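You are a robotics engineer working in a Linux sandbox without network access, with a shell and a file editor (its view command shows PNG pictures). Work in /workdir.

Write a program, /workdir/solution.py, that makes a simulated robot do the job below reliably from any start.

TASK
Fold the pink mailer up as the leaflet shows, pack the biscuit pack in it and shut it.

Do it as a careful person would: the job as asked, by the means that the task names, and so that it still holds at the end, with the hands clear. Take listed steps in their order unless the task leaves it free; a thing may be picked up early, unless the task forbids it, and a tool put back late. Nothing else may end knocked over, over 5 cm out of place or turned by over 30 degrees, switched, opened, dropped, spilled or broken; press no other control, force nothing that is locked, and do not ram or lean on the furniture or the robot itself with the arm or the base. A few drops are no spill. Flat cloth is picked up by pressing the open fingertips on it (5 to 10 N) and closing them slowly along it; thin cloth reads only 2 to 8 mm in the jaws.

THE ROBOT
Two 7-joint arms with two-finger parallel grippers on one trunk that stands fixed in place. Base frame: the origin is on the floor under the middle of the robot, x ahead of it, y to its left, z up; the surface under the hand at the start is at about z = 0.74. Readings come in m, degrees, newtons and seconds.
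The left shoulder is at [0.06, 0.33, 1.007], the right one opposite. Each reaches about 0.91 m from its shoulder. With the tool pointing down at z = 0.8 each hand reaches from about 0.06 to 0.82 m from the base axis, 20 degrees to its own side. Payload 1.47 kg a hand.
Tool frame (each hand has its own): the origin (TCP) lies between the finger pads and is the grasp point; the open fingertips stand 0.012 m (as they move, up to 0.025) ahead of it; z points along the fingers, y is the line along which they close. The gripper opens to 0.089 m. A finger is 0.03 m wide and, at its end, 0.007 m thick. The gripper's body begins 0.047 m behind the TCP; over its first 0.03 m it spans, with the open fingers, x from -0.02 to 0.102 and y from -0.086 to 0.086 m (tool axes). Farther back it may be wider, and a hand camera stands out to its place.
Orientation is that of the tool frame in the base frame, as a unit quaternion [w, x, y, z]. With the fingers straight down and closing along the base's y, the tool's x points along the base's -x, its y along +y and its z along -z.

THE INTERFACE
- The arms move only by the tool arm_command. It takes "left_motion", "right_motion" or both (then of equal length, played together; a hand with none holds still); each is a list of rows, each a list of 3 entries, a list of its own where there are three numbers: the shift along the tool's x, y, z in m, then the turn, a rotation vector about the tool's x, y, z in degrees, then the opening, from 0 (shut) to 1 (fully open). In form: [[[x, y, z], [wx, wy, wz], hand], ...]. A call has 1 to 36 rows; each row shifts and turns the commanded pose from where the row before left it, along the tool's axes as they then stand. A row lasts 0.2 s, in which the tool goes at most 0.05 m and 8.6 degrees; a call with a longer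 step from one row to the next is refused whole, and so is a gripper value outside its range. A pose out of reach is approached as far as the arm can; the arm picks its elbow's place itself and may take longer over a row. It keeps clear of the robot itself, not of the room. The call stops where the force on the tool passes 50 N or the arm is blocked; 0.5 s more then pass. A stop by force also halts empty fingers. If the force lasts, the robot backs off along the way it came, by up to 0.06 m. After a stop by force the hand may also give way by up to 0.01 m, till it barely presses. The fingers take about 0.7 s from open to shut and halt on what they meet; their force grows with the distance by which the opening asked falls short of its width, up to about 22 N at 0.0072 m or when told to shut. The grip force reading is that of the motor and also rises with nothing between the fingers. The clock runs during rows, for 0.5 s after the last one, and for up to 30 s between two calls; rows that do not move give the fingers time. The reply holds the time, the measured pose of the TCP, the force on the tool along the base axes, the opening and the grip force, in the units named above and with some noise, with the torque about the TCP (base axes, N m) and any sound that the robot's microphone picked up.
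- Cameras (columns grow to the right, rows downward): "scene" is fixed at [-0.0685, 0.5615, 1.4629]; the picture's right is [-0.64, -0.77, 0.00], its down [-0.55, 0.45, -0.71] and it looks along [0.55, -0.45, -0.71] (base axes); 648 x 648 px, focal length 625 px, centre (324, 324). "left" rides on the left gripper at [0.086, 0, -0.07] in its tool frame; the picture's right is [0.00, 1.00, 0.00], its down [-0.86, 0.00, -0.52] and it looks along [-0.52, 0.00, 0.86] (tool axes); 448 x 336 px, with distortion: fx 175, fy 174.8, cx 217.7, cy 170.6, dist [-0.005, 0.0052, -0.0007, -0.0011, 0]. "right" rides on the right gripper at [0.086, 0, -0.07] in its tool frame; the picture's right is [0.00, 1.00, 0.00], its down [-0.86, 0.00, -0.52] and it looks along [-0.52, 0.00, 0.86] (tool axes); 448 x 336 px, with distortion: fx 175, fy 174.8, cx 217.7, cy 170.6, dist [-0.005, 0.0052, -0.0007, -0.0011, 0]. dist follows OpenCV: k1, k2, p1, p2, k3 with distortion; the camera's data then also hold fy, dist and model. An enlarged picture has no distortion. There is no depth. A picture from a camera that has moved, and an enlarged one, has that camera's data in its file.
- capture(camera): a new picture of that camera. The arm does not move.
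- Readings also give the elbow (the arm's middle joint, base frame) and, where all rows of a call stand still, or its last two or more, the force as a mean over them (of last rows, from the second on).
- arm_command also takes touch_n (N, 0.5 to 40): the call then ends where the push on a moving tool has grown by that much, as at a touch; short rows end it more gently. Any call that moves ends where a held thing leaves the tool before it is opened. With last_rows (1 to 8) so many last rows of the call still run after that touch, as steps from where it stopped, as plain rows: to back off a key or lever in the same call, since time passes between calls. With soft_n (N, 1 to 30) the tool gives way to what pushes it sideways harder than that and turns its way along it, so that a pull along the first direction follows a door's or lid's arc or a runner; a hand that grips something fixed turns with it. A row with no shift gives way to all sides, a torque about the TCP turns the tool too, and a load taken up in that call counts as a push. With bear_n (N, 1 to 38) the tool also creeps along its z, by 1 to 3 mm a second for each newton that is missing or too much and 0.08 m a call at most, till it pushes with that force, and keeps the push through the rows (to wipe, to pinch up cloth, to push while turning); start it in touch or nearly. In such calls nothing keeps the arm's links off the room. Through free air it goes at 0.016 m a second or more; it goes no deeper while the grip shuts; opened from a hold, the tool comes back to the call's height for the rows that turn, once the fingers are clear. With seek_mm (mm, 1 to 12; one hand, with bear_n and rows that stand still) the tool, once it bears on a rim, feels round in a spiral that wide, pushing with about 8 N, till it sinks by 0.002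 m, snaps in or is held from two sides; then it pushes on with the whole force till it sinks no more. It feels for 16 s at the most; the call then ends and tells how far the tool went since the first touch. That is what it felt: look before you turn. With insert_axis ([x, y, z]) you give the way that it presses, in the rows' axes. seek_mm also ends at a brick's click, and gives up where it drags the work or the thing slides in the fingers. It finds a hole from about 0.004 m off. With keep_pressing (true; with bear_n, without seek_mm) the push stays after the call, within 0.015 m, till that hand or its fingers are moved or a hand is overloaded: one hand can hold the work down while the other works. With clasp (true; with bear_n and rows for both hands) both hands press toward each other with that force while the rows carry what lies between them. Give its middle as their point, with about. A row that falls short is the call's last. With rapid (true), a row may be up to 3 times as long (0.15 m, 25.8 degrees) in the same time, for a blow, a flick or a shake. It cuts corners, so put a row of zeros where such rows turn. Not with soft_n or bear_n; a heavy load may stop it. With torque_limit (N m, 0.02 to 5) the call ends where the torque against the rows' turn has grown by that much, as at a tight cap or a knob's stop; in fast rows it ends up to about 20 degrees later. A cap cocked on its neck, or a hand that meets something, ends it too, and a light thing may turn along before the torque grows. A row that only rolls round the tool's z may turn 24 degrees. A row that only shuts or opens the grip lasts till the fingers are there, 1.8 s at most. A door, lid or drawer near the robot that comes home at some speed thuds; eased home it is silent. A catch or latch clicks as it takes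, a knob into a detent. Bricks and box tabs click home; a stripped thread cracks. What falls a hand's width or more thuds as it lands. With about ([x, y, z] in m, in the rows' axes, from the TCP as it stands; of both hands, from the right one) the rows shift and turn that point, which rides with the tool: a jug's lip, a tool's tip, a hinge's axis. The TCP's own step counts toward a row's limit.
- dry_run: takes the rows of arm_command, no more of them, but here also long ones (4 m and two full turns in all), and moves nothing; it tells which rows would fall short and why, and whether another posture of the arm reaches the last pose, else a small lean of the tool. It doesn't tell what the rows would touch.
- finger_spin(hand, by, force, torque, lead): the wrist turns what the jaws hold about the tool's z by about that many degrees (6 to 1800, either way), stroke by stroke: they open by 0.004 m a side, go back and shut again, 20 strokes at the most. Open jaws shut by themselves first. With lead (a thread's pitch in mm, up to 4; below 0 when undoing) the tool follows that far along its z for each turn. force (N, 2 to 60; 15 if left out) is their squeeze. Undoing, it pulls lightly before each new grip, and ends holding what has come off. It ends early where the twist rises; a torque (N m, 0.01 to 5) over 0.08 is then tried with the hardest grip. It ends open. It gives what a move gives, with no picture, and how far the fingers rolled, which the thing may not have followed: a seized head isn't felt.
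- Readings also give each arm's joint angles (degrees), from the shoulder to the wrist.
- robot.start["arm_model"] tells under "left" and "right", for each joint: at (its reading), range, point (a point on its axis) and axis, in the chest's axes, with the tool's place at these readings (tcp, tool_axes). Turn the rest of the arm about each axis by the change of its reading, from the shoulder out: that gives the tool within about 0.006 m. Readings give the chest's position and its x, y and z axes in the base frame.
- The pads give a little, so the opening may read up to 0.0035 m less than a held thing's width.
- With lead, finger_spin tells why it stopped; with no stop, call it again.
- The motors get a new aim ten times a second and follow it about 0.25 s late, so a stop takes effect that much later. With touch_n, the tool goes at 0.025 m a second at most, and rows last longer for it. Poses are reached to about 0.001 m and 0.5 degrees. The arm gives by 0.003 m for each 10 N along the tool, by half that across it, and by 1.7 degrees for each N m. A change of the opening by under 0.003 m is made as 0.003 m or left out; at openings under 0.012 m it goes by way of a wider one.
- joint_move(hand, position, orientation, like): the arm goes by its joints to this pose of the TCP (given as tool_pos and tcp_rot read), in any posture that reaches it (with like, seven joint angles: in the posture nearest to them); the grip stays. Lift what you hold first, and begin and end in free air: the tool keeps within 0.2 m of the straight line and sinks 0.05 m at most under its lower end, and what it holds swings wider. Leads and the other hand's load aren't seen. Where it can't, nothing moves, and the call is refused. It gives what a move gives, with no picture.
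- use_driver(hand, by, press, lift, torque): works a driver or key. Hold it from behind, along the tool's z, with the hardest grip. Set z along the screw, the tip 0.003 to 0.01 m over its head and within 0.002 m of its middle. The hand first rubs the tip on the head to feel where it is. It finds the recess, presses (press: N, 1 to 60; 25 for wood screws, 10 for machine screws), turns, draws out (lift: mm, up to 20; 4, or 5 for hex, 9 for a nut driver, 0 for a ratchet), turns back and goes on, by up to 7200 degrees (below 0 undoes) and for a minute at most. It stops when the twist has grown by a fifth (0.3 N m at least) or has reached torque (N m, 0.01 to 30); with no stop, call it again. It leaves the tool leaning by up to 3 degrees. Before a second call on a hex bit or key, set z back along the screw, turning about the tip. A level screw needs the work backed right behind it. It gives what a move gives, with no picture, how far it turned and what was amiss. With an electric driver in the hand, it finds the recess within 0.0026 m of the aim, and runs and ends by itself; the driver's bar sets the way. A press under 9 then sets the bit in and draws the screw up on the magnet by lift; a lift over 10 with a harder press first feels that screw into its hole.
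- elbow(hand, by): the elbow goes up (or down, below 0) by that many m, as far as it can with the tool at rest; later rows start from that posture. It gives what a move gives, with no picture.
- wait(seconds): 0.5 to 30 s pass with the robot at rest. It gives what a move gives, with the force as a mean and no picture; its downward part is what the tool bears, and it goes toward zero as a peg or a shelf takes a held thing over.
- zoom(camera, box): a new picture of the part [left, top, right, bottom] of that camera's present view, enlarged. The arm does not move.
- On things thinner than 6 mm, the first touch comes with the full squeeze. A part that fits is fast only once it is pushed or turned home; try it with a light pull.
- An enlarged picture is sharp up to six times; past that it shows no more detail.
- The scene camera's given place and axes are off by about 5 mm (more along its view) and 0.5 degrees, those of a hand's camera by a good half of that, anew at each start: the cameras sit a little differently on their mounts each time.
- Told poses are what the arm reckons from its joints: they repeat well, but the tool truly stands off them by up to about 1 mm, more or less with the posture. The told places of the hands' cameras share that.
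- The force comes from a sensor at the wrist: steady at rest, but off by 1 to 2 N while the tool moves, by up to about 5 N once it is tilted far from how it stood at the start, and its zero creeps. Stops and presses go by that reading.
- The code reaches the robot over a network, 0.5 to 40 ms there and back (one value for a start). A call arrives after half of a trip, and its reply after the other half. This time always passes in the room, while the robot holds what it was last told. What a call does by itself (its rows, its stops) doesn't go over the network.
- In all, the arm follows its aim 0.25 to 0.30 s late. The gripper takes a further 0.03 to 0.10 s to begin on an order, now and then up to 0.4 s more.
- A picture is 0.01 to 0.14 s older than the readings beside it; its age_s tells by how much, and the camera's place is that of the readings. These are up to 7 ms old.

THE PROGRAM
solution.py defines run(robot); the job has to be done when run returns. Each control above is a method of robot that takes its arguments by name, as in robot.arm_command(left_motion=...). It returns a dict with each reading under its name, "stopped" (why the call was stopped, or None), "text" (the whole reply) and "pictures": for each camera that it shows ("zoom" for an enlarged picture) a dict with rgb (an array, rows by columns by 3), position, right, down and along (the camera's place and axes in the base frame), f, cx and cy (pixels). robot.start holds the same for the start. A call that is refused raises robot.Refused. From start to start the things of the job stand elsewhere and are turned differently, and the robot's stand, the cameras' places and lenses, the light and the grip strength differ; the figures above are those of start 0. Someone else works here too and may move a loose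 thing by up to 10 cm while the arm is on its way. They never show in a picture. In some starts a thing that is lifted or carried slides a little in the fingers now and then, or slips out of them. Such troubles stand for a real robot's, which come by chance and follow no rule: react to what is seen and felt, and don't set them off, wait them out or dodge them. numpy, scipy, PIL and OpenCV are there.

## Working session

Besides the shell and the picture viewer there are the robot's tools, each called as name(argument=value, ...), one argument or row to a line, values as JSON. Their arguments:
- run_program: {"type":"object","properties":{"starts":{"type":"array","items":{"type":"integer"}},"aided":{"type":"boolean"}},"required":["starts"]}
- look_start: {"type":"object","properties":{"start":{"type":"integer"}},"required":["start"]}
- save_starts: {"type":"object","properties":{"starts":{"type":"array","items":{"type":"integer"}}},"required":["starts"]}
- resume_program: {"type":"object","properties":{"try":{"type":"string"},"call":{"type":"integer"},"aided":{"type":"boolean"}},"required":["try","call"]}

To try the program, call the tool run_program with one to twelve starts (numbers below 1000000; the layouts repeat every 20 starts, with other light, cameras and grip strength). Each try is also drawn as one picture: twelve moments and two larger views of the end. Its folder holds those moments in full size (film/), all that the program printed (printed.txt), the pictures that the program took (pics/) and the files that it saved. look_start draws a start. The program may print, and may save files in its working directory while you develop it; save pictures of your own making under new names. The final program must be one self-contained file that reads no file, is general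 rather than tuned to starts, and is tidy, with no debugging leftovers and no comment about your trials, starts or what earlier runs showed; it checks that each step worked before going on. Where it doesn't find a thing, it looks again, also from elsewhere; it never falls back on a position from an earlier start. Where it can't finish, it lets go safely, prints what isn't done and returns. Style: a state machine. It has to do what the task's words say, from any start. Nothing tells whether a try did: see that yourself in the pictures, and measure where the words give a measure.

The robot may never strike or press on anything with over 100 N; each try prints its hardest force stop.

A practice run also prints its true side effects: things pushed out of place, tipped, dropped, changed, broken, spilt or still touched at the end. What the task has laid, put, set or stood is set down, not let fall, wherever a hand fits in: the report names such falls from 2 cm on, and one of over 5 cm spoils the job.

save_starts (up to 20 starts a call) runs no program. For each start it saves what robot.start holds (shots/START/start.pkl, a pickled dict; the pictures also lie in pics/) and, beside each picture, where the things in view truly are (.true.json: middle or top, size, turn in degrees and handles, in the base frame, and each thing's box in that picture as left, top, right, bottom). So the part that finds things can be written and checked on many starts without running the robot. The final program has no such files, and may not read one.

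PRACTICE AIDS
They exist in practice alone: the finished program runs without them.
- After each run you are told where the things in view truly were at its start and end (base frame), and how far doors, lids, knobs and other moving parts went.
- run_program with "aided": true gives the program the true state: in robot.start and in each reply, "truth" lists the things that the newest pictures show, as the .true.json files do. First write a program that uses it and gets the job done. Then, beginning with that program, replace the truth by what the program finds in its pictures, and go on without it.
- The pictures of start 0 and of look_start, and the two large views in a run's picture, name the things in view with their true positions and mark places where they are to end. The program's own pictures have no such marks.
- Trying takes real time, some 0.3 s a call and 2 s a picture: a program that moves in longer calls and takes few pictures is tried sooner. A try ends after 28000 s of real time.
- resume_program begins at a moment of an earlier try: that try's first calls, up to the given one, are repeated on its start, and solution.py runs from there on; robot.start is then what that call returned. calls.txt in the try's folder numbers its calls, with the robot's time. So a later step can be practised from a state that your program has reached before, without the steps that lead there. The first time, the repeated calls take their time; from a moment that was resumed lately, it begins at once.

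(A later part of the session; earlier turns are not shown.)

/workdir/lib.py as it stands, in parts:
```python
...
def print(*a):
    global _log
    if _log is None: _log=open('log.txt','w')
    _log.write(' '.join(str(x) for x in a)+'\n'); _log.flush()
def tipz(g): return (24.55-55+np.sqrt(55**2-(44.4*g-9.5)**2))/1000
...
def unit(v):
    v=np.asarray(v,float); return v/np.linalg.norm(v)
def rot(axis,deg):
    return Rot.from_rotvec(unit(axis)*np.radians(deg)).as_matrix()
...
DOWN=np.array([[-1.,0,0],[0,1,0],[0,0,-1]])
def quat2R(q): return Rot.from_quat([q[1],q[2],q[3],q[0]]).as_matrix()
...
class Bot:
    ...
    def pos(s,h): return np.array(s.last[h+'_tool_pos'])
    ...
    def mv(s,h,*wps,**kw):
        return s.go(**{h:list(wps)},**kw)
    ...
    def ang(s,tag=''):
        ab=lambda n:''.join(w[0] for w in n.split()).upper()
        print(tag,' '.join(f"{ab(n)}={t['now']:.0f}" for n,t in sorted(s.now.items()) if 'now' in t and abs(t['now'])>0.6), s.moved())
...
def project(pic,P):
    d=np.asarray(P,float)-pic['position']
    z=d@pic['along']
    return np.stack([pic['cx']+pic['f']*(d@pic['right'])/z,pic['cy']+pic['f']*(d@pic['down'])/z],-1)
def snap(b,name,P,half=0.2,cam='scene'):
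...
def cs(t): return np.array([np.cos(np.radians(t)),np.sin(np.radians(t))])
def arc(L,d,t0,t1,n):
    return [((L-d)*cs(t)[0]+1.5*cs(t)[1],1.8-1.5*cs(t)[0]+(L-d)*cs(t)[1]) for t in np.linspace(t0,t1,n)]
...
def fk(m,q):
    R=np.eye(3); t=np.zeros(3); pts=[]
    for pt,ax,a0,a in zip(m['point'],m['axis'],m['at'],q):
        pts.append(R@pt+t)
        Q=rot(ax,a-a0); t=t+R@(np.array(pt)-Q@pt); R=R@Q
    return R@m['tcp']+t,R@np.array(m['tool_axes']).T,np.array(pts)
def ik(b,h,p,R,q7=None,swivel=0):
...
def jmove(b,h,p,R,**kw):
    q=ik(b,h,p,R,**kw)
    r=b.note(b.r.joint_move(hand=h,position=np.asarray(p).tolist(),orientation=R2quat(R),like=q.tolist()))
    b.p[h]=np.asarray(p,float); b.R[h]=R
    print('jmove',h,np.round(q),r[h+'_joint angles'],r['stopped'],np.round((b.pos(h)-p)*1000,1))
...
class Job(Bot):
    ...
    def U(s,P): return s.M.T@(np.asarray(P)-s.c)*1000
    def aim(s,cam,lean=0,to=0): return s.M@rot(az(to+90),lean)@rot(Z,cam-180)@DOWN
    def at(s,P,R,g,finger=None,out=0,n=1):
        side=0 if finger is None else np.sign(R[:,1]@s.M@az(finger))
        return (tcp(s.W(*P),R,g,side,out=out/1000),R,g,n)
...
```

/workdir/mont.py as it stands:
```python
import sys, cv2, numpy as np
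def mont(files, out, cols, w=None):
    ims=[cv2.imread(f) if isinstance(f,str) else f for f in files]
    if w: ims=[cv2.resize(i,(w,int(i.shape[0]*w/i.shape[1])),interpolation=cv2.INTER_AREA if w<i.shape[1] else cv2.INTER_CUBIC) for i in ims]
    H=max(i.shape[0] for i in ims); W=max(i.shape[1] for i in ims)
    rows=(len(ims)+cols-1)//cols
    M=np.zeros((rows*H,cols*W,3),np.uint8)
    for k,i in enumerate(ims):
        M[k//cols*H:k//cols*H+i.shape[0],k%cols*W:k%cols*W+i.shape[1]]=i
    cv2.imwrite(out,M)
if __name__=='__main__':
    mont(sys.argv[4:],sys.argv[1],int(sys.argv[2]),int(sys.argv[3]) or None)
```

View /workdir/v/a.png

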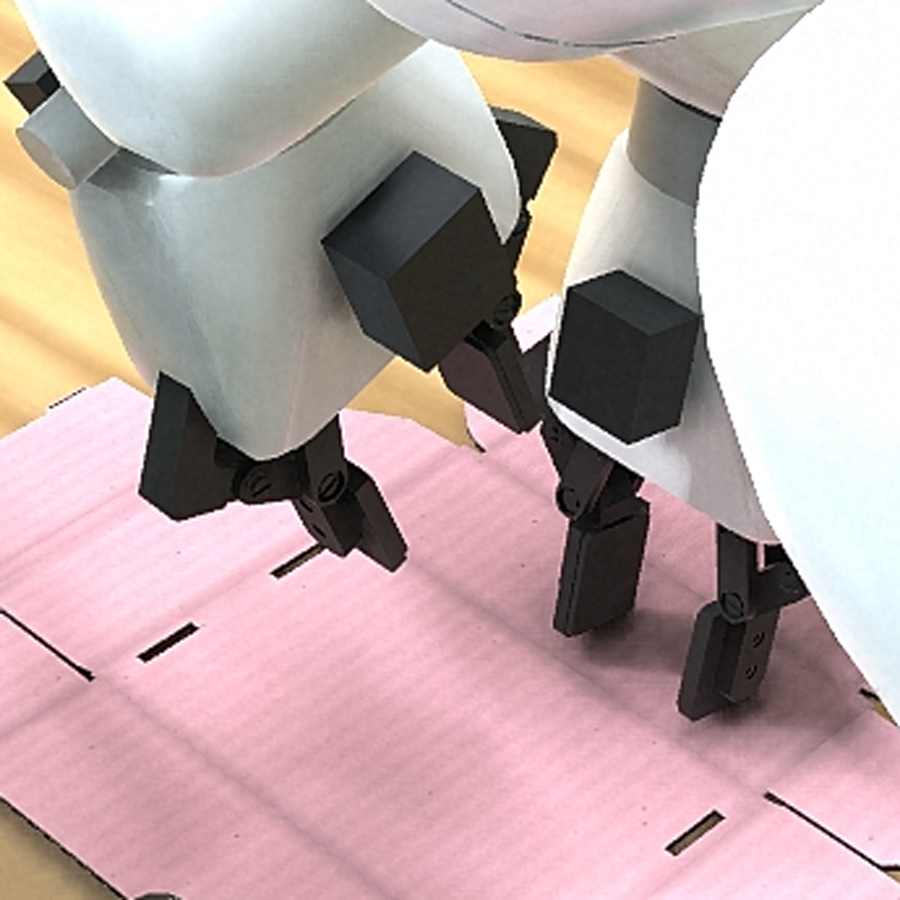

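```bash
cd /workdir; cat > t.py <<'E'
import pickle,numpy as np
from lib import quat2R
for s in range(20):
    st=pickle.load(open(f'shots/{s}/start.pkl','rb'))
    o=[]
    for h in('left','right'):
        R=quat2R(st[h+'_tcp_rot']); p=st['pictures'][h]
        o+=[np.round(R.T@(np.array(p['position'])-st[h+'_tool_pos'])*1000),np.round(R.T@p['along'],2),np.round(R.T@p['right'],1),p['rgb'].shape[:2],round(p['f']),np.round(p.get('dist',[0])[:2],2)]
    p=st['pictures']['scene']
    print(s,*o[:6],'|',o[6],o[7],o[10],'|',np.round(p['position'],2),p['rgb'].shape[:2],round(p['f']))
E
python3 t.py
```

```text
0 [ 86.  -0. -70.] [-0.52 -0.    0.86] [0. 1. 0.] (336, 448) 175 [-0.    0.01] | [ 86.   0. -70.] [-0.52  0.    0.86] 175 | [-0.07  0.56  1.46] (648, 648) 625
1 [ 86.  -0. -70.] [-0.52  0.    0.86] [-0.  1. -0.] (336, 448) 175 [-0.    0.01] | [ 87.  -0. -70.] [-0.52 -0.    0.86] 175 | [0.3  1.08 1.59] (648, 648) 852
2 [ 86.  -0. -70.] [-0.52  0.    0.86] [ 0.  1. -0.] (336, 448) 175 [-0.    0.01] | [ 87.  -0. -70.] [-0.52  0.    0.86] 175 | [0.11 1.26 1.9 ] (648, 648) 890
3 [ 86.  -0. -70.] [-0.52  0.    0.86] [ 0.  1. -0.] (336, 448) 175 [-0.    0.01] | [ 86.  -0. -70.] [-0.52  0.    0.86] 175 | [0.11 0.7  1.34] (648, 648) 756
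4 [ 86.   0. -70.] [-0.52 -0.    0.86] [-0.  1.  0.] (336, 448) 175 [-0.    0.01] | [ 86.  -0. -70.] [-0.52  0.    0.86] 175 | [-0.41 -0.34  1.6 ] (648, 648) 890
5 [ 86.  -0. -70.] [-0.52  0.    0.86] [-0.  1. -0.] (336, 448) 175 [-0.    0.01] | [ 87.   0. -70.] [-0.52  0.    0.86] 175 | [-0.05  1.01  1.61] (648, 648) 890
6 [ 87.  -0. -70.] [-0.52  0.    0.86] [ 0.  1. -0.] (336, 448) 175 [-0.    0.01] | [ 86.   0. -70.] [-0.52  0.    0.86] 175 | [0.24 0.18 1.71] (648, 648) 622
7 [ 86.  -0. -70.] [-0.52  0.    0.86] [-0.  1. -0.] (336, 448) 175 [-0.    0.01] | [ 86.  -0. -70.] [-0.52  0.    0.86] 175 | [-0.04  0.3   1.54] (648, 648) 610
8 [ 87.   0. -70.] [-0.52  0.    0.86] [-0.  1. -0.] (336, 448) 175 [-0.    0.01] | [ 86.   0. -70.] [-0.52  0.    0.86] 175 | [0.11 0.8  1.74] (648, 648) 890
9 [ 87.  -0. -71.] [-0.52  0.    0.86] [0. 1. 0.] (336, 448) 175 [-0.    0.01] | [ 86.   0. -70.] [-0.52 -0.    0.86] 175 | [0.14 0.23 1.68] (648, 648) 690
10 [ 87.   1. -70.] [-0.52  0.    0.86] [ 0.  1. -0.] (336, 448) 175 [-0.    0.01] | [ 86.  -0. -70.] [-0.52  0.    0.86] 175 | [ 0.08 -0.41  1.53] (648, 648) 709
11 [ 86.   0. -70.] [-0.52  0.    0.86] [ 0.  1. -0.] (336, 448) 175 [-0.    0.01] | [ 87.  -0. -70.] [-0.52  0.    0.86] 175 | [0.24 0.74 1.3 ] (648, 648) 628
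12 [ 87.   0. -71.] [-0.52  0.    0.86] [-0.  1. -0.] (336, 448) 175 [-0.    0.01] | [ 86.  -0. -70.] [-0.52 -0.    0.86] 175 | [0.08 0.77 1.36] (648, 648) 831
13 [ 87.   0. -70.] [-0.52 -0.    0.86] [0. 1. 0.] (336, 448) 175 [-0.    0.01] | [ 86.  -0. -70.] [-0.52 -0.    0.86] 175 | [-0.16  0.83  1.7 ] (648, 648) 890
14 [ 87.   0. -70.] [-0.52  0.    0.86] [0. 1. 0.] (336, 448) 175 [-0.    0.01] | [ 86.   0. -70.] [-0.52  0.    0.86] 175 | [0.13 0.02 1.68] (648, 648) 643
15 [ 86.   0. -70.] [-0.52  0.    0.86] [ 0.  1. -0.] (336, 448) 175 [-0.    0.01] | [ 86.  -0. -70.] [-0.52 -0.    0.86] 175 | [0.13 1.05 1.48] (648, 648) 890
16 [ 86.   0. -70.] [-0.52 -0.    0.86] [-0.  1.  0.] (336, 448) 175 [-0.    0.01] | [ 86.  -0. -70.] [-0.52 -0.    0.86] 175 | [0.29 0.07 1.73] (648, 648) 648
17 [ 86.   0. -70.] [-0.51  0.    0.86] [-0.  1. -0.] (336, 448) 175 [-0.    0.01] | [ 86.   0. -70.] [-0.52 -0.    0.86] 175 | [0.18 0.78 1.39] (648, 648) 742
18 [ 87.   0. -70.] [-0.52  0.    0.86] [-0.  1. -0.] (336, 448) 175 [-0.    0.01] | [ 86.  -0. -70.] [-0.52  0.    0.86] 175 | [0.02 0.81 1.18] (648, 648) 801
19 [ 86.  -0. -70.] [-0.52 -0.    0.86] [-0.  1.  0.] (336, 448) 175 [-0.    0.01] | [ 86.   0. -70.] [-0.52 -0.    0.86] 175 | [-0.11 -0.29  1.45] (648, 648) 677
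```

```bash
cd /workdir; cat > e.py <<'E'
def run(robot):
    b=Job(robot)
    cam=np.array(robot.start['pictures']['scene']['position'])
    jmove(b,'right',np.array([0.5,-0.45,1.0]),rot(Z,90)@DOWN)
    P=np.array([0.42,0.10,0.93]); 
    for k,(roll,g) in enumerate(((0,0),(90,0),(90,1),(180,0))):
        y=unit(P+[0,0,0.08]-cam); z=unit(-Z+y*y[2]); x=np.cross(y,z)
        R=np.array([x,y,z]).T@rot(Z,roll)
        try: jmove(b,'left',P,R)
        except Exception as e: print(e); continue
        b.mv('left',(None,None,g,5))
        pic=snap(b,'g%d'%k,P-R[:,2]*0.09,0.17)
        im=pic['rgb'][:,:,::-1].copy(); im=cv2.resize(im,None,fx=1.5,fy=1.5)
        a=R[:,0] if roll!=90 else R[:,1]
        for i in range(-100,101,20):
            for j in range(-260,41,20):
                q=project(pic,b.pos('left')+a*i/1000+R[:,2]*j/1000)*1.5
                cv2.circle(im,(int(q[0]),int(q[1])),2,(0,0,255) if i%100==0 or j%100==0 else (0,200,0),-1)
                if j==40 and i%100==0: cv2.putText(im,str(i),(int(q[0]),int(q[1])),0,.6,(255,0,0),2)
        cv2.imwrite('g%d.png'%k,im)
E
cat lib.py e.py > solution.py
```

```text
(no output)
```

run_program(
  starts=[19],
  aided=true,
)

```text
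start 19: the program ran to its end; ended at 23 s after 13 calls; force stops 1, the hardest at 61 N; side effects: none; picture: runs/022_start19/film.png
truly, at the start (base frame, m): pink mailer middle [0.385, 0.194, 0.741], turned -94.0 degrees; biscuit pack middle [0.545, -0.118, 0.75], turned 140.0 degrees; pink mailer inside top [0.389, 0.194, 0.743], turned -94.0 degrees; pink mailer left inner wall middle [0.397, 0.373, 0.741], turned to 0.0 degrees (shut 90.0, open 0.0); pink mailer left wall top middle [0.395, 0.344, 0.741], turned to 0.0 degrees (shut 90.0, open 0.0); pink mailer left back ear middle [0.47, 0.301, 0.741], turned to 0.0 degrees (shut 90.0, open 0.0); pink mailer left outer wall middle [0.393, 0.314, 0.741], turned to -0.0 degrees (shut 90.0, open 0.0); pink mailer left lid wing middle [0.548, 0.285, 0.741], turned to 0.0 degrees (shut 90.0, open 0.0); pink mailer left front ear middle [0.315, 0.312, 0.741], turned to -0.0 degrees (shut 90.0, open 0.0); pink mailer right inner wall middle [0.373, 0.015, 0.741], turned to 0.0 degrees (shut 90.0, open 0.0); pink mailer back wall middle [0.464, 0.189, 0.741], turned to -0.0 degrees (shut 90.0, open 0.0); pink mailer right wall top middle [0.375, 0.045, 0.741], turned to 0.0 degrees (shut 90.0, open 0.0); pink mailer lid middle [0.541, 0.184, 0.741], turned to -0.0 degrees (shut 90.0, open 0.0); pink mailer right outer wall middle [0.377, 0.074, 0.741], turned to -0.0 degrees (shut 90.0, open 0.0); pink mailer right back ear middle [0.455, 0.077, 0.741], turned to 0.0 degrees (shut 90.0, open 0.0); pink mailer tuck flap middle [0.615, 0.179, 0.741], turned to -0.0 degrees (shut 90.0, open 0.0)
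truly, at the end (base frame, m): pink mailer middle [0.385, 0.194, 0.741], turned -94.0 degrees; biscuit pack middle [0.545, -0.118, 0.75], turned 140.0 degrees; pink mailer inside top [0.389, 0.194, 0.743], turned -94.0 degrees; pink mailer right back ear middle [0.455, 0.077, 0.741], turned to 0.0 degrees (shut 90.0, open 0.0); pink mailer right outer wall middle [0.377, 0.074, 0.741], turned to -0.0 degrees (shut 90.0, open 0.0); pink mailer right wall top middle [0.375, 0.045, 0.741], turned to 0.0 degrees (shut 90.0, open 0.0); pink mailer right inner wall middle [0.373, 0.015, 0.741], turned to 0.0 degrees (shut 90.0, open 0.0); pink mailer back wall middle [0.464, 0.189, 0.741], turned to -0.0 degrees (shut 90.0, open 0.0); pink mailer right lid wing middle [0.535, 0.083, 0.741], turned to 0.0 degrees (shut 90.0, open 0.0); pink mailer right front ear middle [0.3, 0.087, 0.741], turned to -0.0 degrees (shut 90.0, open 0.0); pink mailer lid middle [0.541, 0.184, 0.741], turned to -0.0 degrees (shut 90.0, open 0.0); pink mailer front wall middle [0.306, 0.199, 0.741], turned to -0.0 degrees (shut 90.0, open 0.0); pink mailer left back ear middle [0.47, 0.301, 0.741], turned to 0.0 degrees (shut 90.0, open 0.0); pink mailer tuck flap middle [0.615, 0.179, 0.741], turned to -0.0 degrees (shut 90.0, open 0.0); pink mailer left outer wall middle [0.393, 0.314, 0.741], turned to -0.0 degrees (shut 90.0, open 0.0); tea towel middle [0.67, -0.377, 0.761], its own corners [[0.692, -0.292, 0.741], [0.615, -0.399, 0.741], [0.623, -0.462, 0.755], [0.76, -0.321, 0.741]], 23% lying open
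truly, parts that move: pink mailer left inner wall turns from 90 (shut) to 0 (open) degrees: 0 at the start, 0 to 0 on the way, 0 at the end; pink mailer left wall top turns from 90 (shut) to 0 (open) degrees: 0 at the start, 0 to 0 on the way, 0 at the end; pink mailer left back ear turns from 90 (shut) to 0 (open) degrees: 0 at the start, 0 to 0 on the way, 0 at the end; pink mailer left outer wall turns from 90 (shut) to 0 (open) degrees: -0 at the start, -0 to -0 on the way, -0 at the end; pink mailer left lid wing turns from 90 (shut) to 0 (open) degrees: 0 at the start, 0 to 0 on the way, 0 at the end; pink mailer left front ear turns from 90 (shut) to 0 (open) degrees: -0 at the start, -0 to -0 on the way, -0 at the end; pink mailer right inner wall turns from 90 (shut) to 0 (open) degrees: 0 at the start, 0 to 0 on the way, 0 at the end; pink mailer back wall turns from 90 (shut) to 0 (open) degrees: -0 at the start, -0 to -0 on the way, -0 at the end
```

```bash
cd /workdir; ./L; python3 mont.py v/a.png 2 900 runs/022_start19/g?.png
```

```text
jmove right [-15. -4. 0. 116. 0. 68. 75.] [1.9, -1.7, -7.5, 112.6, -7.7, 70.9, 70.1] stopped (right hand): the force on the tool passed its limit at 61 N (the readings are from after the stop); the commanded pose is now the measured one [14.9 46.5 4.1]
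jmove left [18. 9. -0. 115. 28. 79. 134.] [17.1, 8.5, 1.2, 114.8, 27.4, 79.1, 134.1] None [-0.1 0.4 0.3]
jmove left [18. 9. -0. 115. 28. 79. 44.] [18.2, 8.6, 0.0, 114.8, 27.7, 79.4, 43.8] None [-0.5 0. 0.1]
jmove left [18. 9. -0. 115. 28. 79. 44.] [18.2, 8.6, 0.0, 114.8, 27.7, 79.4, 43.9] None [-0.5 0.1 0. ]
jmove left [18. 9. -0. 115. 28. 79. -46.] [13.2, 8.5, 5.3, 114.9, 26.9, 78.8, -45.9] None [-0.2 -0.3 0.4]|
```

View /workdir/v/a.png

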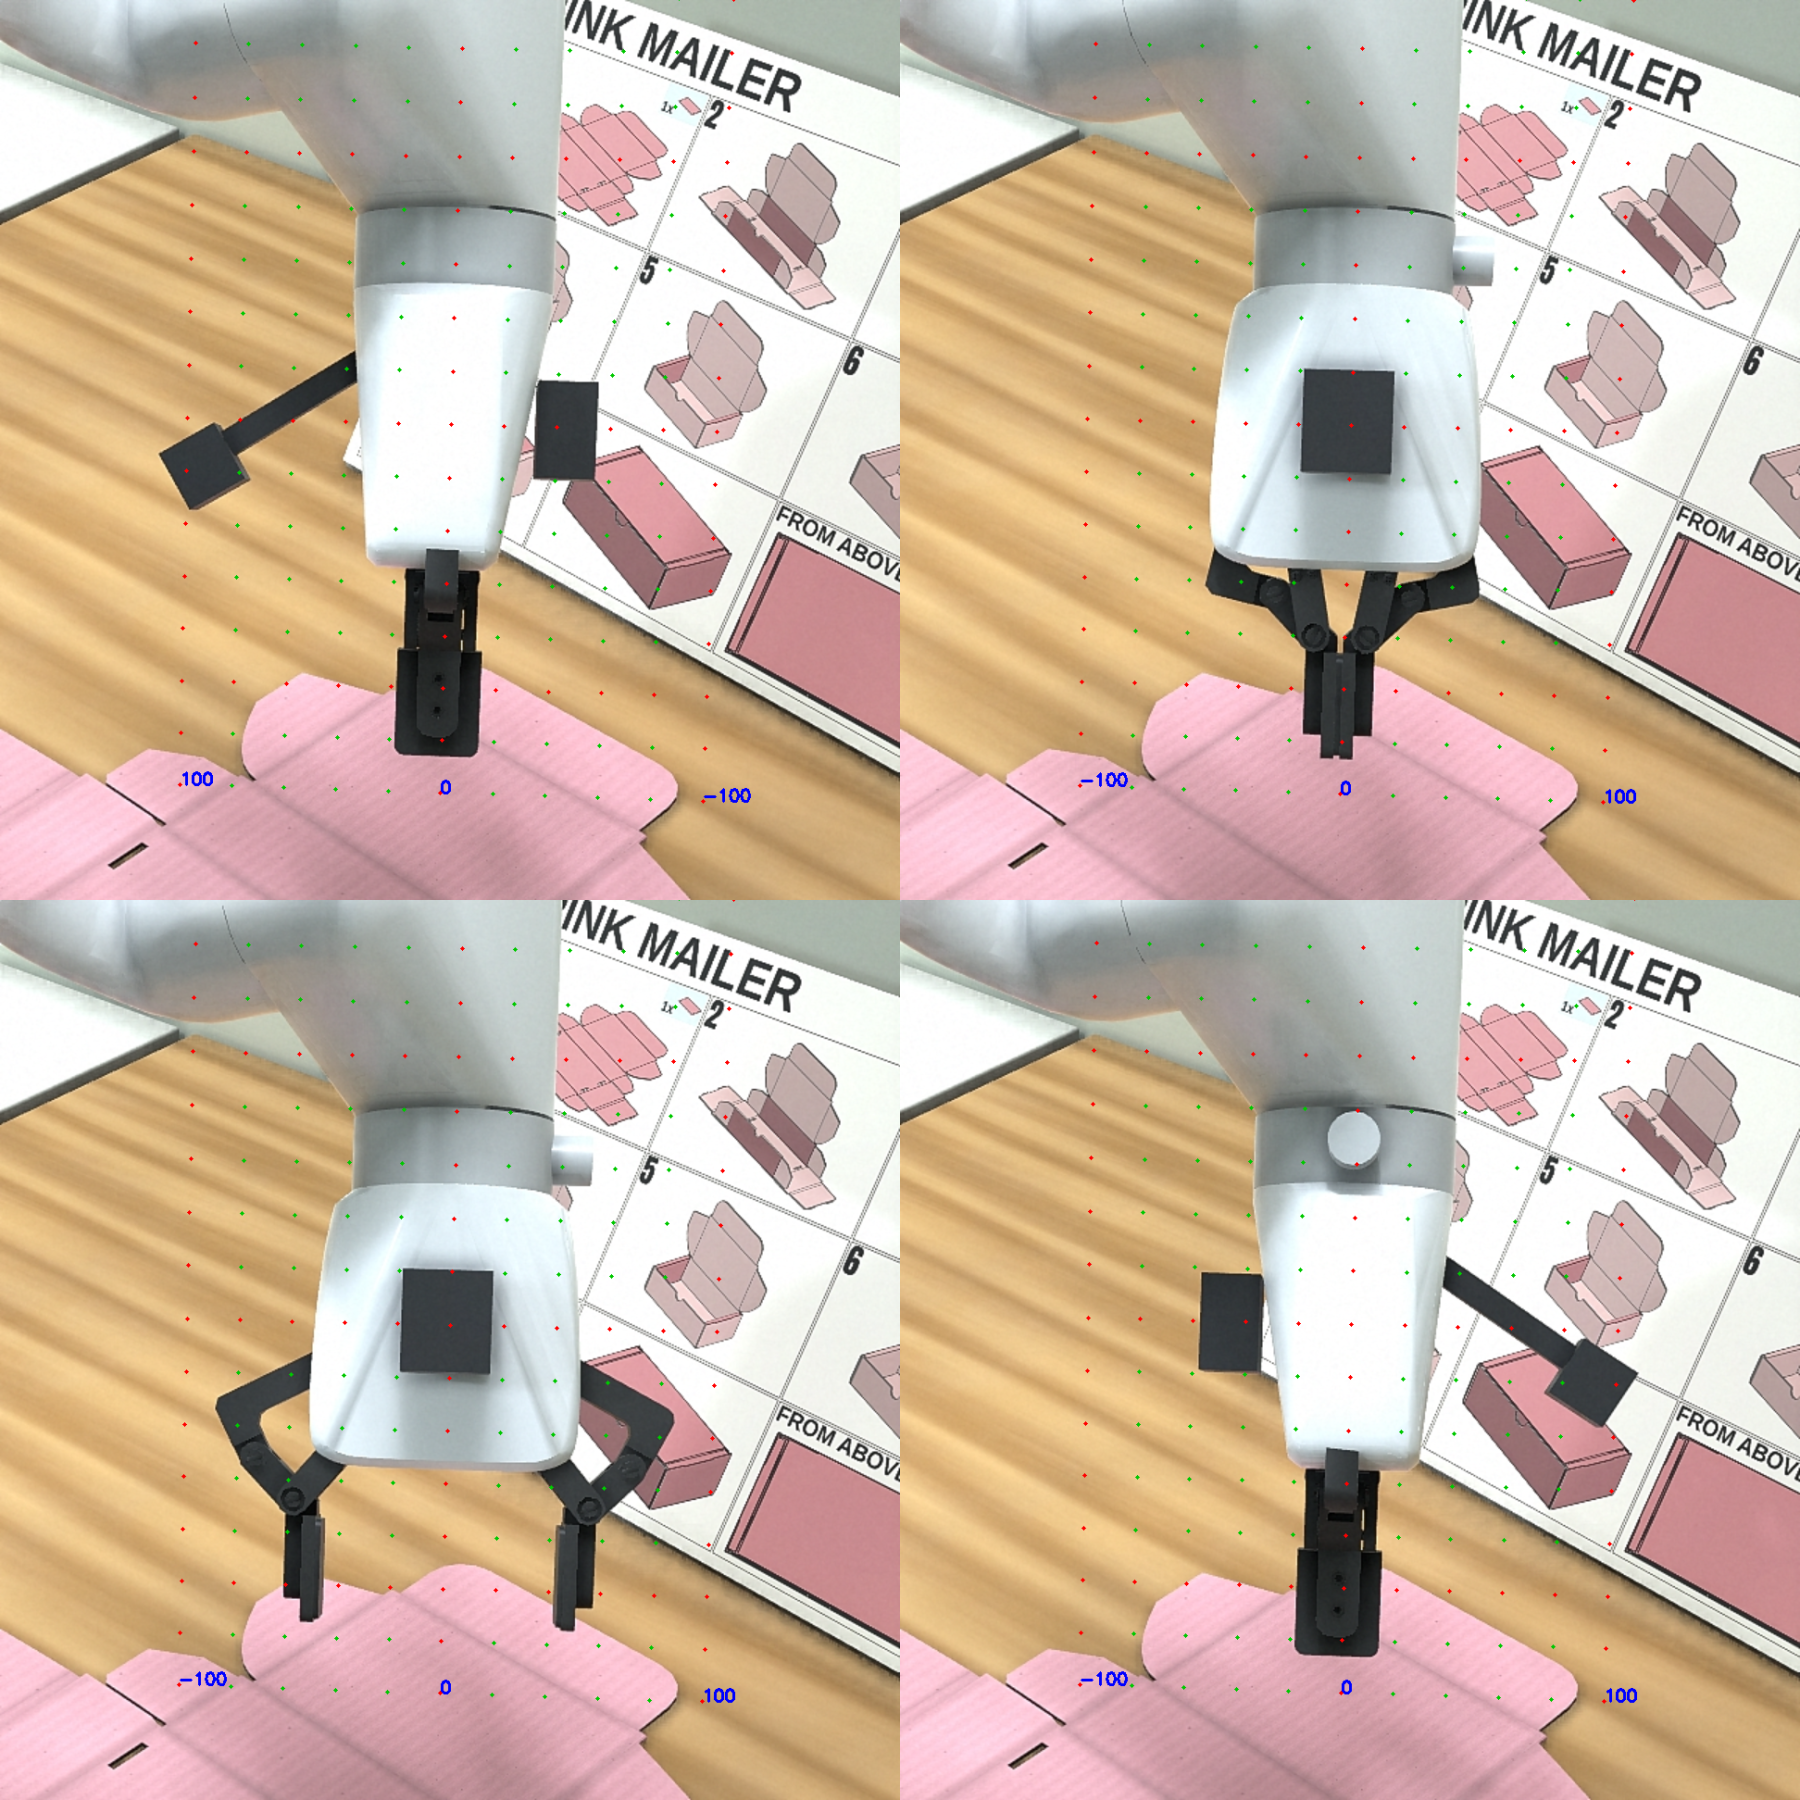

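```bash
cd /workdir
python3 mont.py v/a.png 3 600 runs/022_start19/film/0[1-3]*.png shots/19/pics/000_right.png shots/19/pics/000_scene.png shots/0/pics/000_right.png
```

```text
(no output)
```

View /workdir/v/a.png

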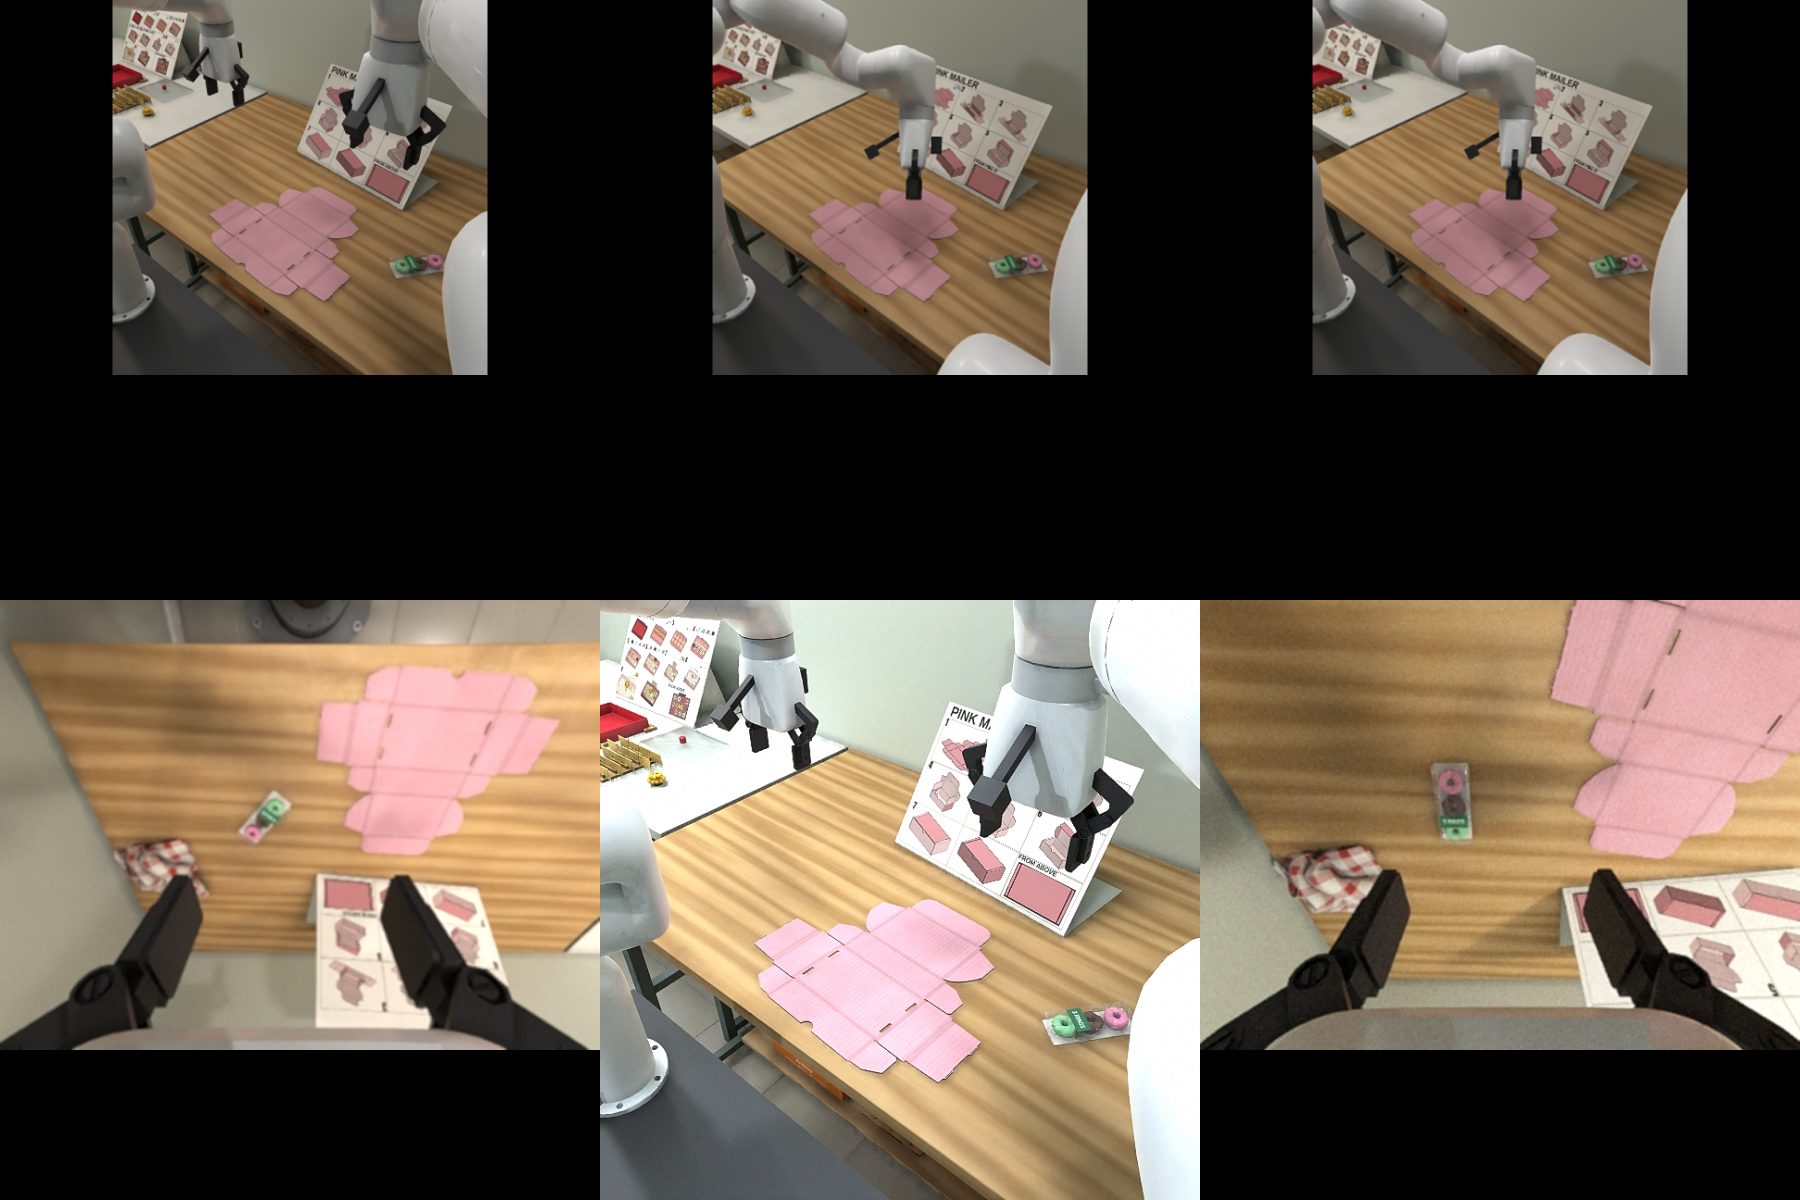

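```bash
cd /workdir
cat > card.py <<'E'
import numpy as np
from lib import rot,X,Y,Z
def _mirror(p,su,sv): return [(su*u,sv*v) for u,v in p]
def _panels():
    P={'base':(None,None,None,[(-52.5,-93.2),(52.5,-93.2),(52.5,93.2),(-52.5,93.2)])}
    notch=[(-105.2+11*np.sin(a),11*np.cos(a)) for a in np.linspace(0,np.pi,7)]
    P['front']=('base',(-52.5,0),Y,[(-52.5,-90),(-52.5,90),(-105.2,90)]+notch+[(-105.2,-90)])
    P['back']=('base',(52.5,0),-Y,[(52.5,-90),(105.6,-90),(105.6,90),(52.5,90)])
    P['lid']=('back',(105.6,0),-Y,[(105.6,-82),(207.2,-82),(207.2,82),(105.6,82)])
    corner=[(231+22*np.sin(a),55+22*np.cos(a)) for a in np.linspace(0,np.pi/2,5)]
    P['tuck']=('lid',(207.2,0),-Y,[(207.2,77)]+corner+_mirror(corner[::-1],1,-1)+[(207.2,-77)])
    ear=[(55.5,90),(55.5,133),(59.5,137.4),(87,137.4),(101.3,112.6),(102.7,90)]
    wing=[(108,82),(109.2,89),(112.5,96.3),(118,103),(127.3,111),(150.5,125.2),(184.2,125.2),(199.6,82)]
    for s,n in((1,'L'),(-1,'R')):
        P['fear'+n]=('front',(0,90*s),s*X,_mirror(ear,-1,s))
        P['bear'+n]=('back',(0,90*s),s*X,_mirror(ear,1,s))
        P['wing'+n]=('lid',(0,82*s),s*X,_mirror(wing,1,s))
        P['outer'+n]=('base',(0,93.2*s),s*X,_mirror([(-53.7,93.2),(53.7,93.2),(53.7,146.4),(-53.7,146.4)],1,s))
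        P['top'+n]=('outer'+n,(0,146.4*s),s*X,_mirror([(-49.7,146.4),(49.7,146.4),(49.7,153.1),(-49.7,153.1)],1,s))
        half=[(49.5,153.1),(46.5,202.5),(37,202.5),(37,205.8),(17,205.8),(17,202.5)]
        P['inner'+n]=('top'+n,(0,153.1*s),s*X,_mirror(half+_mirror(half[::-1],-1,1),1,s))
    return P
PANELS=_panels()
def place(ang):
    T={}
    for n,(par,pt,ax,poly) in PANELS.items():
        if par is None: T[n]=(np.eye(3),np.zeros(3)); continue
        R,t=T[par]; Q=rot(ax,ang.get(n,0)); p=np.array([*pt,1.5])
        T[n]=(R@Q,t+R@(p-Q@p))
    return T
E
cat > clr.py <<'E'
import numpy as np,cv2,pickle,builtins
from lib import *
from card import PANELS,place
print=builtins.print
from scipy.spatial import cKDTree
POSES=pickle.load(open('poses.pkl','rb'))
def boxpts(lo,hi,step=4):
    ax=[np.linspace(a,b,max(2,int((b-a)/step)+1)) for a,b in zip(lo,hi)]
    G=np.stack(np.meshgrid(*ax,indexing='ij'),-1).reshape(-1,3)
    return G[(np.isclose(G,lo)|np.isclose(G,hi)).any(1)]
def bar(a,b,hx,r):
    a,b=np.array(a,float),np.array(b,float); n=int(np.linalg.norm(b-a)/3)+2; o=[]
    for t in np.linspace(0,1,n):
        c=a+(b-a)*t
        for k in np.linspace(0,2*np.pi,8,endpoint=False):
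            for x in np.linspace(-hx,hx,4): o.append([x,c[0]+r*np.cos(k),c[1]+r*np.sin(k)])
    return np.array(o)
from functools import lru_cache
@lru_cache(None)
def gripper(g):
    w=44.4*g; tz=tipz(g)*1000; P={}
    f=np.vstack([boxpts((-15,w,tz-40),(15,w+6.5,tz),2),boxpts((-8,w+6.5,tz-42),(8,w+13,tz-8),3)])
    j=(w+10,tz-46); k=(46+34*g,-41-24*g)
    kn=np.vstack([bar(j,(20,-66),14,6),bar(j,(j[0]+15+2*g,j[1]-15),8,6),bar((j[0]+15+2*g,j[1]-15),k,7,6),bar(k,(35,-70-10*g),7,6)])
    m=np.array([1,-1,1])
    P['finger']=np.vstack([f,f*m]); P['knuckle']=np.vstack([kn,kn*m])
    b=[]
    for z in np.arange(-46,-151,-4):
        hx=23+(-46-z)*.135; hy=50-max(0,-90-z)*.12
        b.append(boxpts((-hx,-hy,z),(hx,hy,z+.01),4 if z==-46 else 5))
        if z!=-46: b[-1]=b[-1][(np.abs(b[-1][:,0])>hx-.1)|(np.abs(b[-1][:,1])>hy-.1)]
    b=np.vstack(b); P['body']=b[(np.abs(b[:,0])/(24+(-46-b[:,2])*.135))**6+(np.abs(b[:,1])/51)**6<1.55]
    P['box']=boxpts((-56,-16,-118),(-32,16,-80))
    P['cam']=np.vstack([boxpts((-12,-12,-12),(12,12,12))@rot(Y,-31).T+[93,0,-83],boxpts((0,-7,-4),(60,7,4))@rot(Y,-32).T+[36,0,-122]])
    P['ring']=np.vstack([[[38*np.cos(a),38*np.sin(a),z] for a in np.linspace(0,6.28,50) for z in range(-180,-149,5)],boxpts((-10,38,-172),(10,52,-152))])
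    return P
class Sim(Job):
    def __init__(s,start=19):
        st=pickle.load(open(f'shots/{start}/start.pkl','rb')); s.model=st['arm_model']; s.chest=np.array(st['chest position'])
        x,y,h=POSES[start][:3]; s.c=np.array([x,y,.74]); s.M=rot(Z,np.degrees(h)); s.q={}
    def hand(s,h,wp,arm=True):
        p,R,g=wp[:3]; out={n:(q/1000@R.T+p-s.c)@s.M*1000 for n,q in gripper(round(g,2)).items()}
        caps=[]
        if arm:
            q=ik(s,h,p,R); s.q[h]=q; m=s.model[h]; P,Q,pts=fk(m,q); pts=pts+s.chest
            err=np.linalg.norm(P+s.chest-p)*1000
            if err>1: print('  IK err',h,round(err,1))
            Rr=np.eye(3)
            for ax,a0,a in list(zip(m['axis'],m['at'],q))[:4]: Rr=Rr@rot(ax,a-a0)
            a5=Rr@np.array(m['axis'][4]); e2=pts[4]-a5*((pts[4]-pts[3])@a5)
            fl=p-R[:,2]*.18
            for a,b_,r in((pts[1],pts[3],60),(pts[3],e2,55),(e2,pts[4]+(e2-pts[4])*.45,52),(e2,pts[4],45),(pts[4],fl-R[:,2]*.05,42),(fl-R[:,2]*.03,fl-R[:,2]*.105,42)):
                caps.append((s.U(a),s.U(b_),r))
        return out,caps
def cardpts(ang,step=2.5):
    T=place(ang); out={}
    for n,(_,_,_,poly) in PANELS.items():
        poly=np.array(poly,np.float32); lo,hi=poly.min(0),poly.max(0)
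        if n not in _cp:
            G=np.stack(np.meshgrid(*[np.linspace(a,b,int((b-a)/step)+2) for a,b in zip(lo,hi)]),-1).reshape(-1,2)
            _cp[n]=np.array([[*g,1.5] for g in G if cv2.pointPolygonTest(poly,(float(g[0]),float(g[1])),True)>-.1])
        out[n]=_cp[n]@T[n][0].T+T[n][1]
    return out
_cp={}
def segd(P,a,b):
    d=b-a; t=np.clip((P-a)@d/(d@d),0,1); return np.linalg.norm(P-a-t[:,None]*d,axis=1)
def clear(s,ang,left=None,right=None,lim=15,arm=True,tag='',draw=None,skip=()):
    H={h:s.hand(h,wp,arm) for h,wp in(('left',left),('right',right)) if wp is not None}
    C=cardpts(ang); trees={n:cKDTree(p) for n,p in C.items()}; o=[]
    for h,(G,caps) in H.items():
        for n,p in G.items():
            if n!='finger' and p[:,2].min()<lim: o.append((p[:,2].min(),h[0]+'.'+n,'table'))
            if p[:,0].max()>300: o.append((320-(p[:,0]-p[:,2]*.3).max(),h[0]+'.'+n,'leaflet'))
            for c,t in trees.items():
                d=t.query(p,distance_upper_bound=lim+2)[0].min()-1.5
                if d<lim: o.append((d,h[0]+'.'+n,c))
        for k,(a,b,r) in enumerate(caps):
            for c,p in C.items(): o.append((segd(p,a,b).min()-r,h[0]+'.arm%d'%k,c))
            if k>1: o.append((min(a[2],b[2])-r,h[0]+'.arm%d'%k,'table'))
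    if len(H)==2:
        (A,ca),(B,cb)=H['left'],H['right']
        for n,p in A.items():
            t=cKDTree(p)
            for m,q in B.items(): o.append((t.query(q,distance_upper_bound=40)[0].min(),'l.'+n,'r.'+m))
        for k,(a,b,r) in enumerate(ca):
            for m,q in B.items(): o.append((segd(q,a,b).min()-r-10,'l.arm%d'%k,'r.'+m))
            for j,(c,d,r2) in enumerate(cb): o.append((segd(c+np.linspace(0,1,30)[:,None]*(d-c),a,b).min()-r-r2-10,'l.arm%d'%k,'r.arm%d'%j))
        for k,(a,b,r) in enumerate(cb):
            for m,q in A.items(): o.append((segd(q,a,b).min()-r-10,'l.'+m,'r.arm%d'%k))
    o=sorted(x for x in o if x[0]<lim and not any(k in x[1]+'/'+x[2] for k in skip))
    print(tag,' '.join(f'{a}/{b}={d:.0f}' for d,a,b in o),*([{h[0]:np.round(s.q[h]).astype(int).tolist() for h in H}] if arm else []))
    if draw is not None:
        ims=[]
        for V in (np.array([[1,0,0],[0,0,-1],[0,1,0]]),np.array([[0,-1,0],[0,0,-1],[1,0,0]]),np.array([[0,-1,0],[-1,0,0],[0,0,-1]])):
            pts=[(p,(180,130,255)) for p in C.values()]+[(p,(255,120,60) if h=='left' else (60,200,60)) for h,(G,_) in H.items() for p in G.values()]
            P=np.vstack([p for p,_ in pts])@V.T; col=np.vstack([np.tile(c,(len(p),1)) for p,c in pts])
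            im=np.full((400,520,3),255,np.uint8); cy=340 if V[1,2] else 230
            for i in np.argsort(-P[:,2]):
                x,y=int(260+P[i,0]),int(cy+P[i,1])
                if 0<=x<519 and 0<=y<399: im[y:y+2,x:x+2]=col[i]*np.clip(.75-P[i,2]/500,.3,1)
            for h,(_,caps) in H.items():
                for a,b,r in caps[2:]:
                    for e in(a,b): cv2.circle(im,(int(260+(V@e)[0]),int(cy+(V@e)[1])),r,(255,120,60) if h=='left' else (60,200,60))
            ims.append(im)
        draw.append(np.hstack(ims))
E
cat > t.py <<'E'
from clr import *
D=[]
for st in (19,1,8,12):
  b=Sim(st); V=-30; print('start',st)
  RL=b.aim(90,30,0)
  Lh=b.at((6,V,3+3),RL,0)
  def C(hinge,L,t,R):
      e,zz=arc(L,0,t,t,1)[0]; return b.at((hinge-e,V,zz),R,.5,180)
  for t in (0,40,72):
      clear(b,{'front':t,'back':20},Lh,C(-52.5,52.7,t,b.aim(90,5+max(0,t-30)*.4,180)),tag=t,draw=D if st==19 and t==72 else None,skip=('finger/',))
  R=b.aim(90,30,180)
  def P(t,r=40): return b.at((-52.5-r*cs(t)[0]-1.5*cs(t)[1],V,1.5+r*cs(t)[1]-1.5*cs(t)[0]),R,0,0,6.5)
  for t in (130,172): clear(b,{'front':t,'back':20},b.at((12,V,6),RL,0),P(t),tag=t,draw=D if st==19 and t==172 else None)
cv2.imwrite('v/a.png',np.vstack(D))
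E
time python3 t.py
```

```text
start 19
0 l.knuckle/r.knuckle=14 {'l': [21, 24, 0, 120, 10, 64, 101], 'r': [66, 31, 0, 110, -8, 37, -14]}
40  {'l': [21, 24, 0, 120, 10, 64, 101], 'r': [66, 27, 0, 110, -13, 40, -10]}
72 l.knuckle/r.finger=13 {'l': [21, 24, 0, 120, 10, 64, 101], 'r': [68, 25, 0, 112, -33, 41, 6]}
130 l.finger/base=-0 r.finger/front=0 {'l': [21, 25, 0, 119, 9, 65, 101], 'r': [68, 30, 0, 111, -48, 40, 20]}
172 r.finger/front=-1 r.finger/base=-0 l.finger/base=-0 l.knuckle/r.knuckle=4 l.finger/front=5 l.knuckle/r.body=10 l.body/r.knuckle=10 l.body/r.body=14 {'l': [21, 25, 0, 119, 9, 65, 101], 'r': [66, 33, 0, 110, -51, 37, 22]}
start 1
0 l.knuckle/r.knuckle=14 {'l': [16, 26, 0, 119, 23, 60, 117], 'r': [57, 25, 0, 122, -5, 29, -54]}
40  {'l': [16, 26, 0, 119, 23, 60, 117], 'r': [57, 20, 0, 123, -9, 29, -51]}
72 l.knuckle/r.finger=13 {'l': [16, 26, 0, 119, 23, 60, 117], 'r': [56, 17, 0, 128, -34, 19, -30]}
130 l.finger/base=-0 r.finger/front=0 {'l': [16, 26, 0, 118, 23, 61, 117], 'r': [53, 23, 0, 125, -70, 14, 4]}
172 r.finger/front=-1 r.finger/base=-0 l.finger/base=-0 l.knuckle/r.knuckle=4 l.finger/front=5 l.knuckle/r.body=10 l.body/r.knuckle=10 l.body/r.body=14 {'l': [16, 26, 0, 118, 23, 61, 117], 'r': [52, 29, 0, 121, -75, 13, 8]}
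start 8
0 l.knuckle/r.knuckle=14 {'l': [41, 26, 0, 118, 20, 62, 114], 'r': [66, 8, 0, 148, -12, 23, -10]}
40  {'l': [41, 26, 0, 118, 20, 62, 114], 'r': [66, 2, 0, 147, -18, 29, -5]}
72 l.knuckle/r.finger=13 {'l': [41, 26, 0, 118, 20, 62, 114], 'r': [68, -1, 0, 147, -40, 33, 16]}
130 l.finger/base=-0 r.finger/front=0 {'l': [41, 27, 0, 116, 20, 63, 114], 'r': [68, 6, 0, 146, -60, 33, 35]}
172 r.finger/front=-1 r.finger/base=-0 l.finger/base=-0 l.knuckle/r.knuckle=4 l.finger/front=5 l.knuckle/r.body=10 l.body/r.knuckle=10 l.body/r.body=14 {'l': [41, 27, 0, 116, 20, 63, 114], 'r': [65, 12, 0, 144, -67, 30, 40]}
start 12
0 l.knuckle/r.knuckle=14 {'l': [29, 17, 0, 132, 10, 60, 100], 'r': [72, 28, 0, 116, -8, 36, 1]}
40  {'l': [29, 17, 0, 132, 10, 60, 100], 'r': [73, 24, 0, 115, -14, 41, 5]}
72 l.knuckle/r.finger=13 {'l': [29, 17, 0, 132, 10, 60, 100], 'r': [75, 23, 0, 114, -31, 46, 19]}
130 l.finger/base=-0 r.finger/front=0 {'l': [28, 18, 0, 131, 10, 61, 100], 'r': [76, 28, 0, 113, -43, 47, 31]}
172 r.finger/front=-1 r.finger/base=-0 l.finger/base=-0 l.knuckle/r.knuckle=4 l.finger/front=5 l.knuckle/r.body=10 l.body/r.knuckle=10 l.body/r.body=14 {'l': [28, 18, 0, 131, 10, 61, 100], 'r': [74, 31, 0, 113, -46, 44, 32]}
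real	0m5.923s
user	0m6.013s
sys	0m0.044s
```

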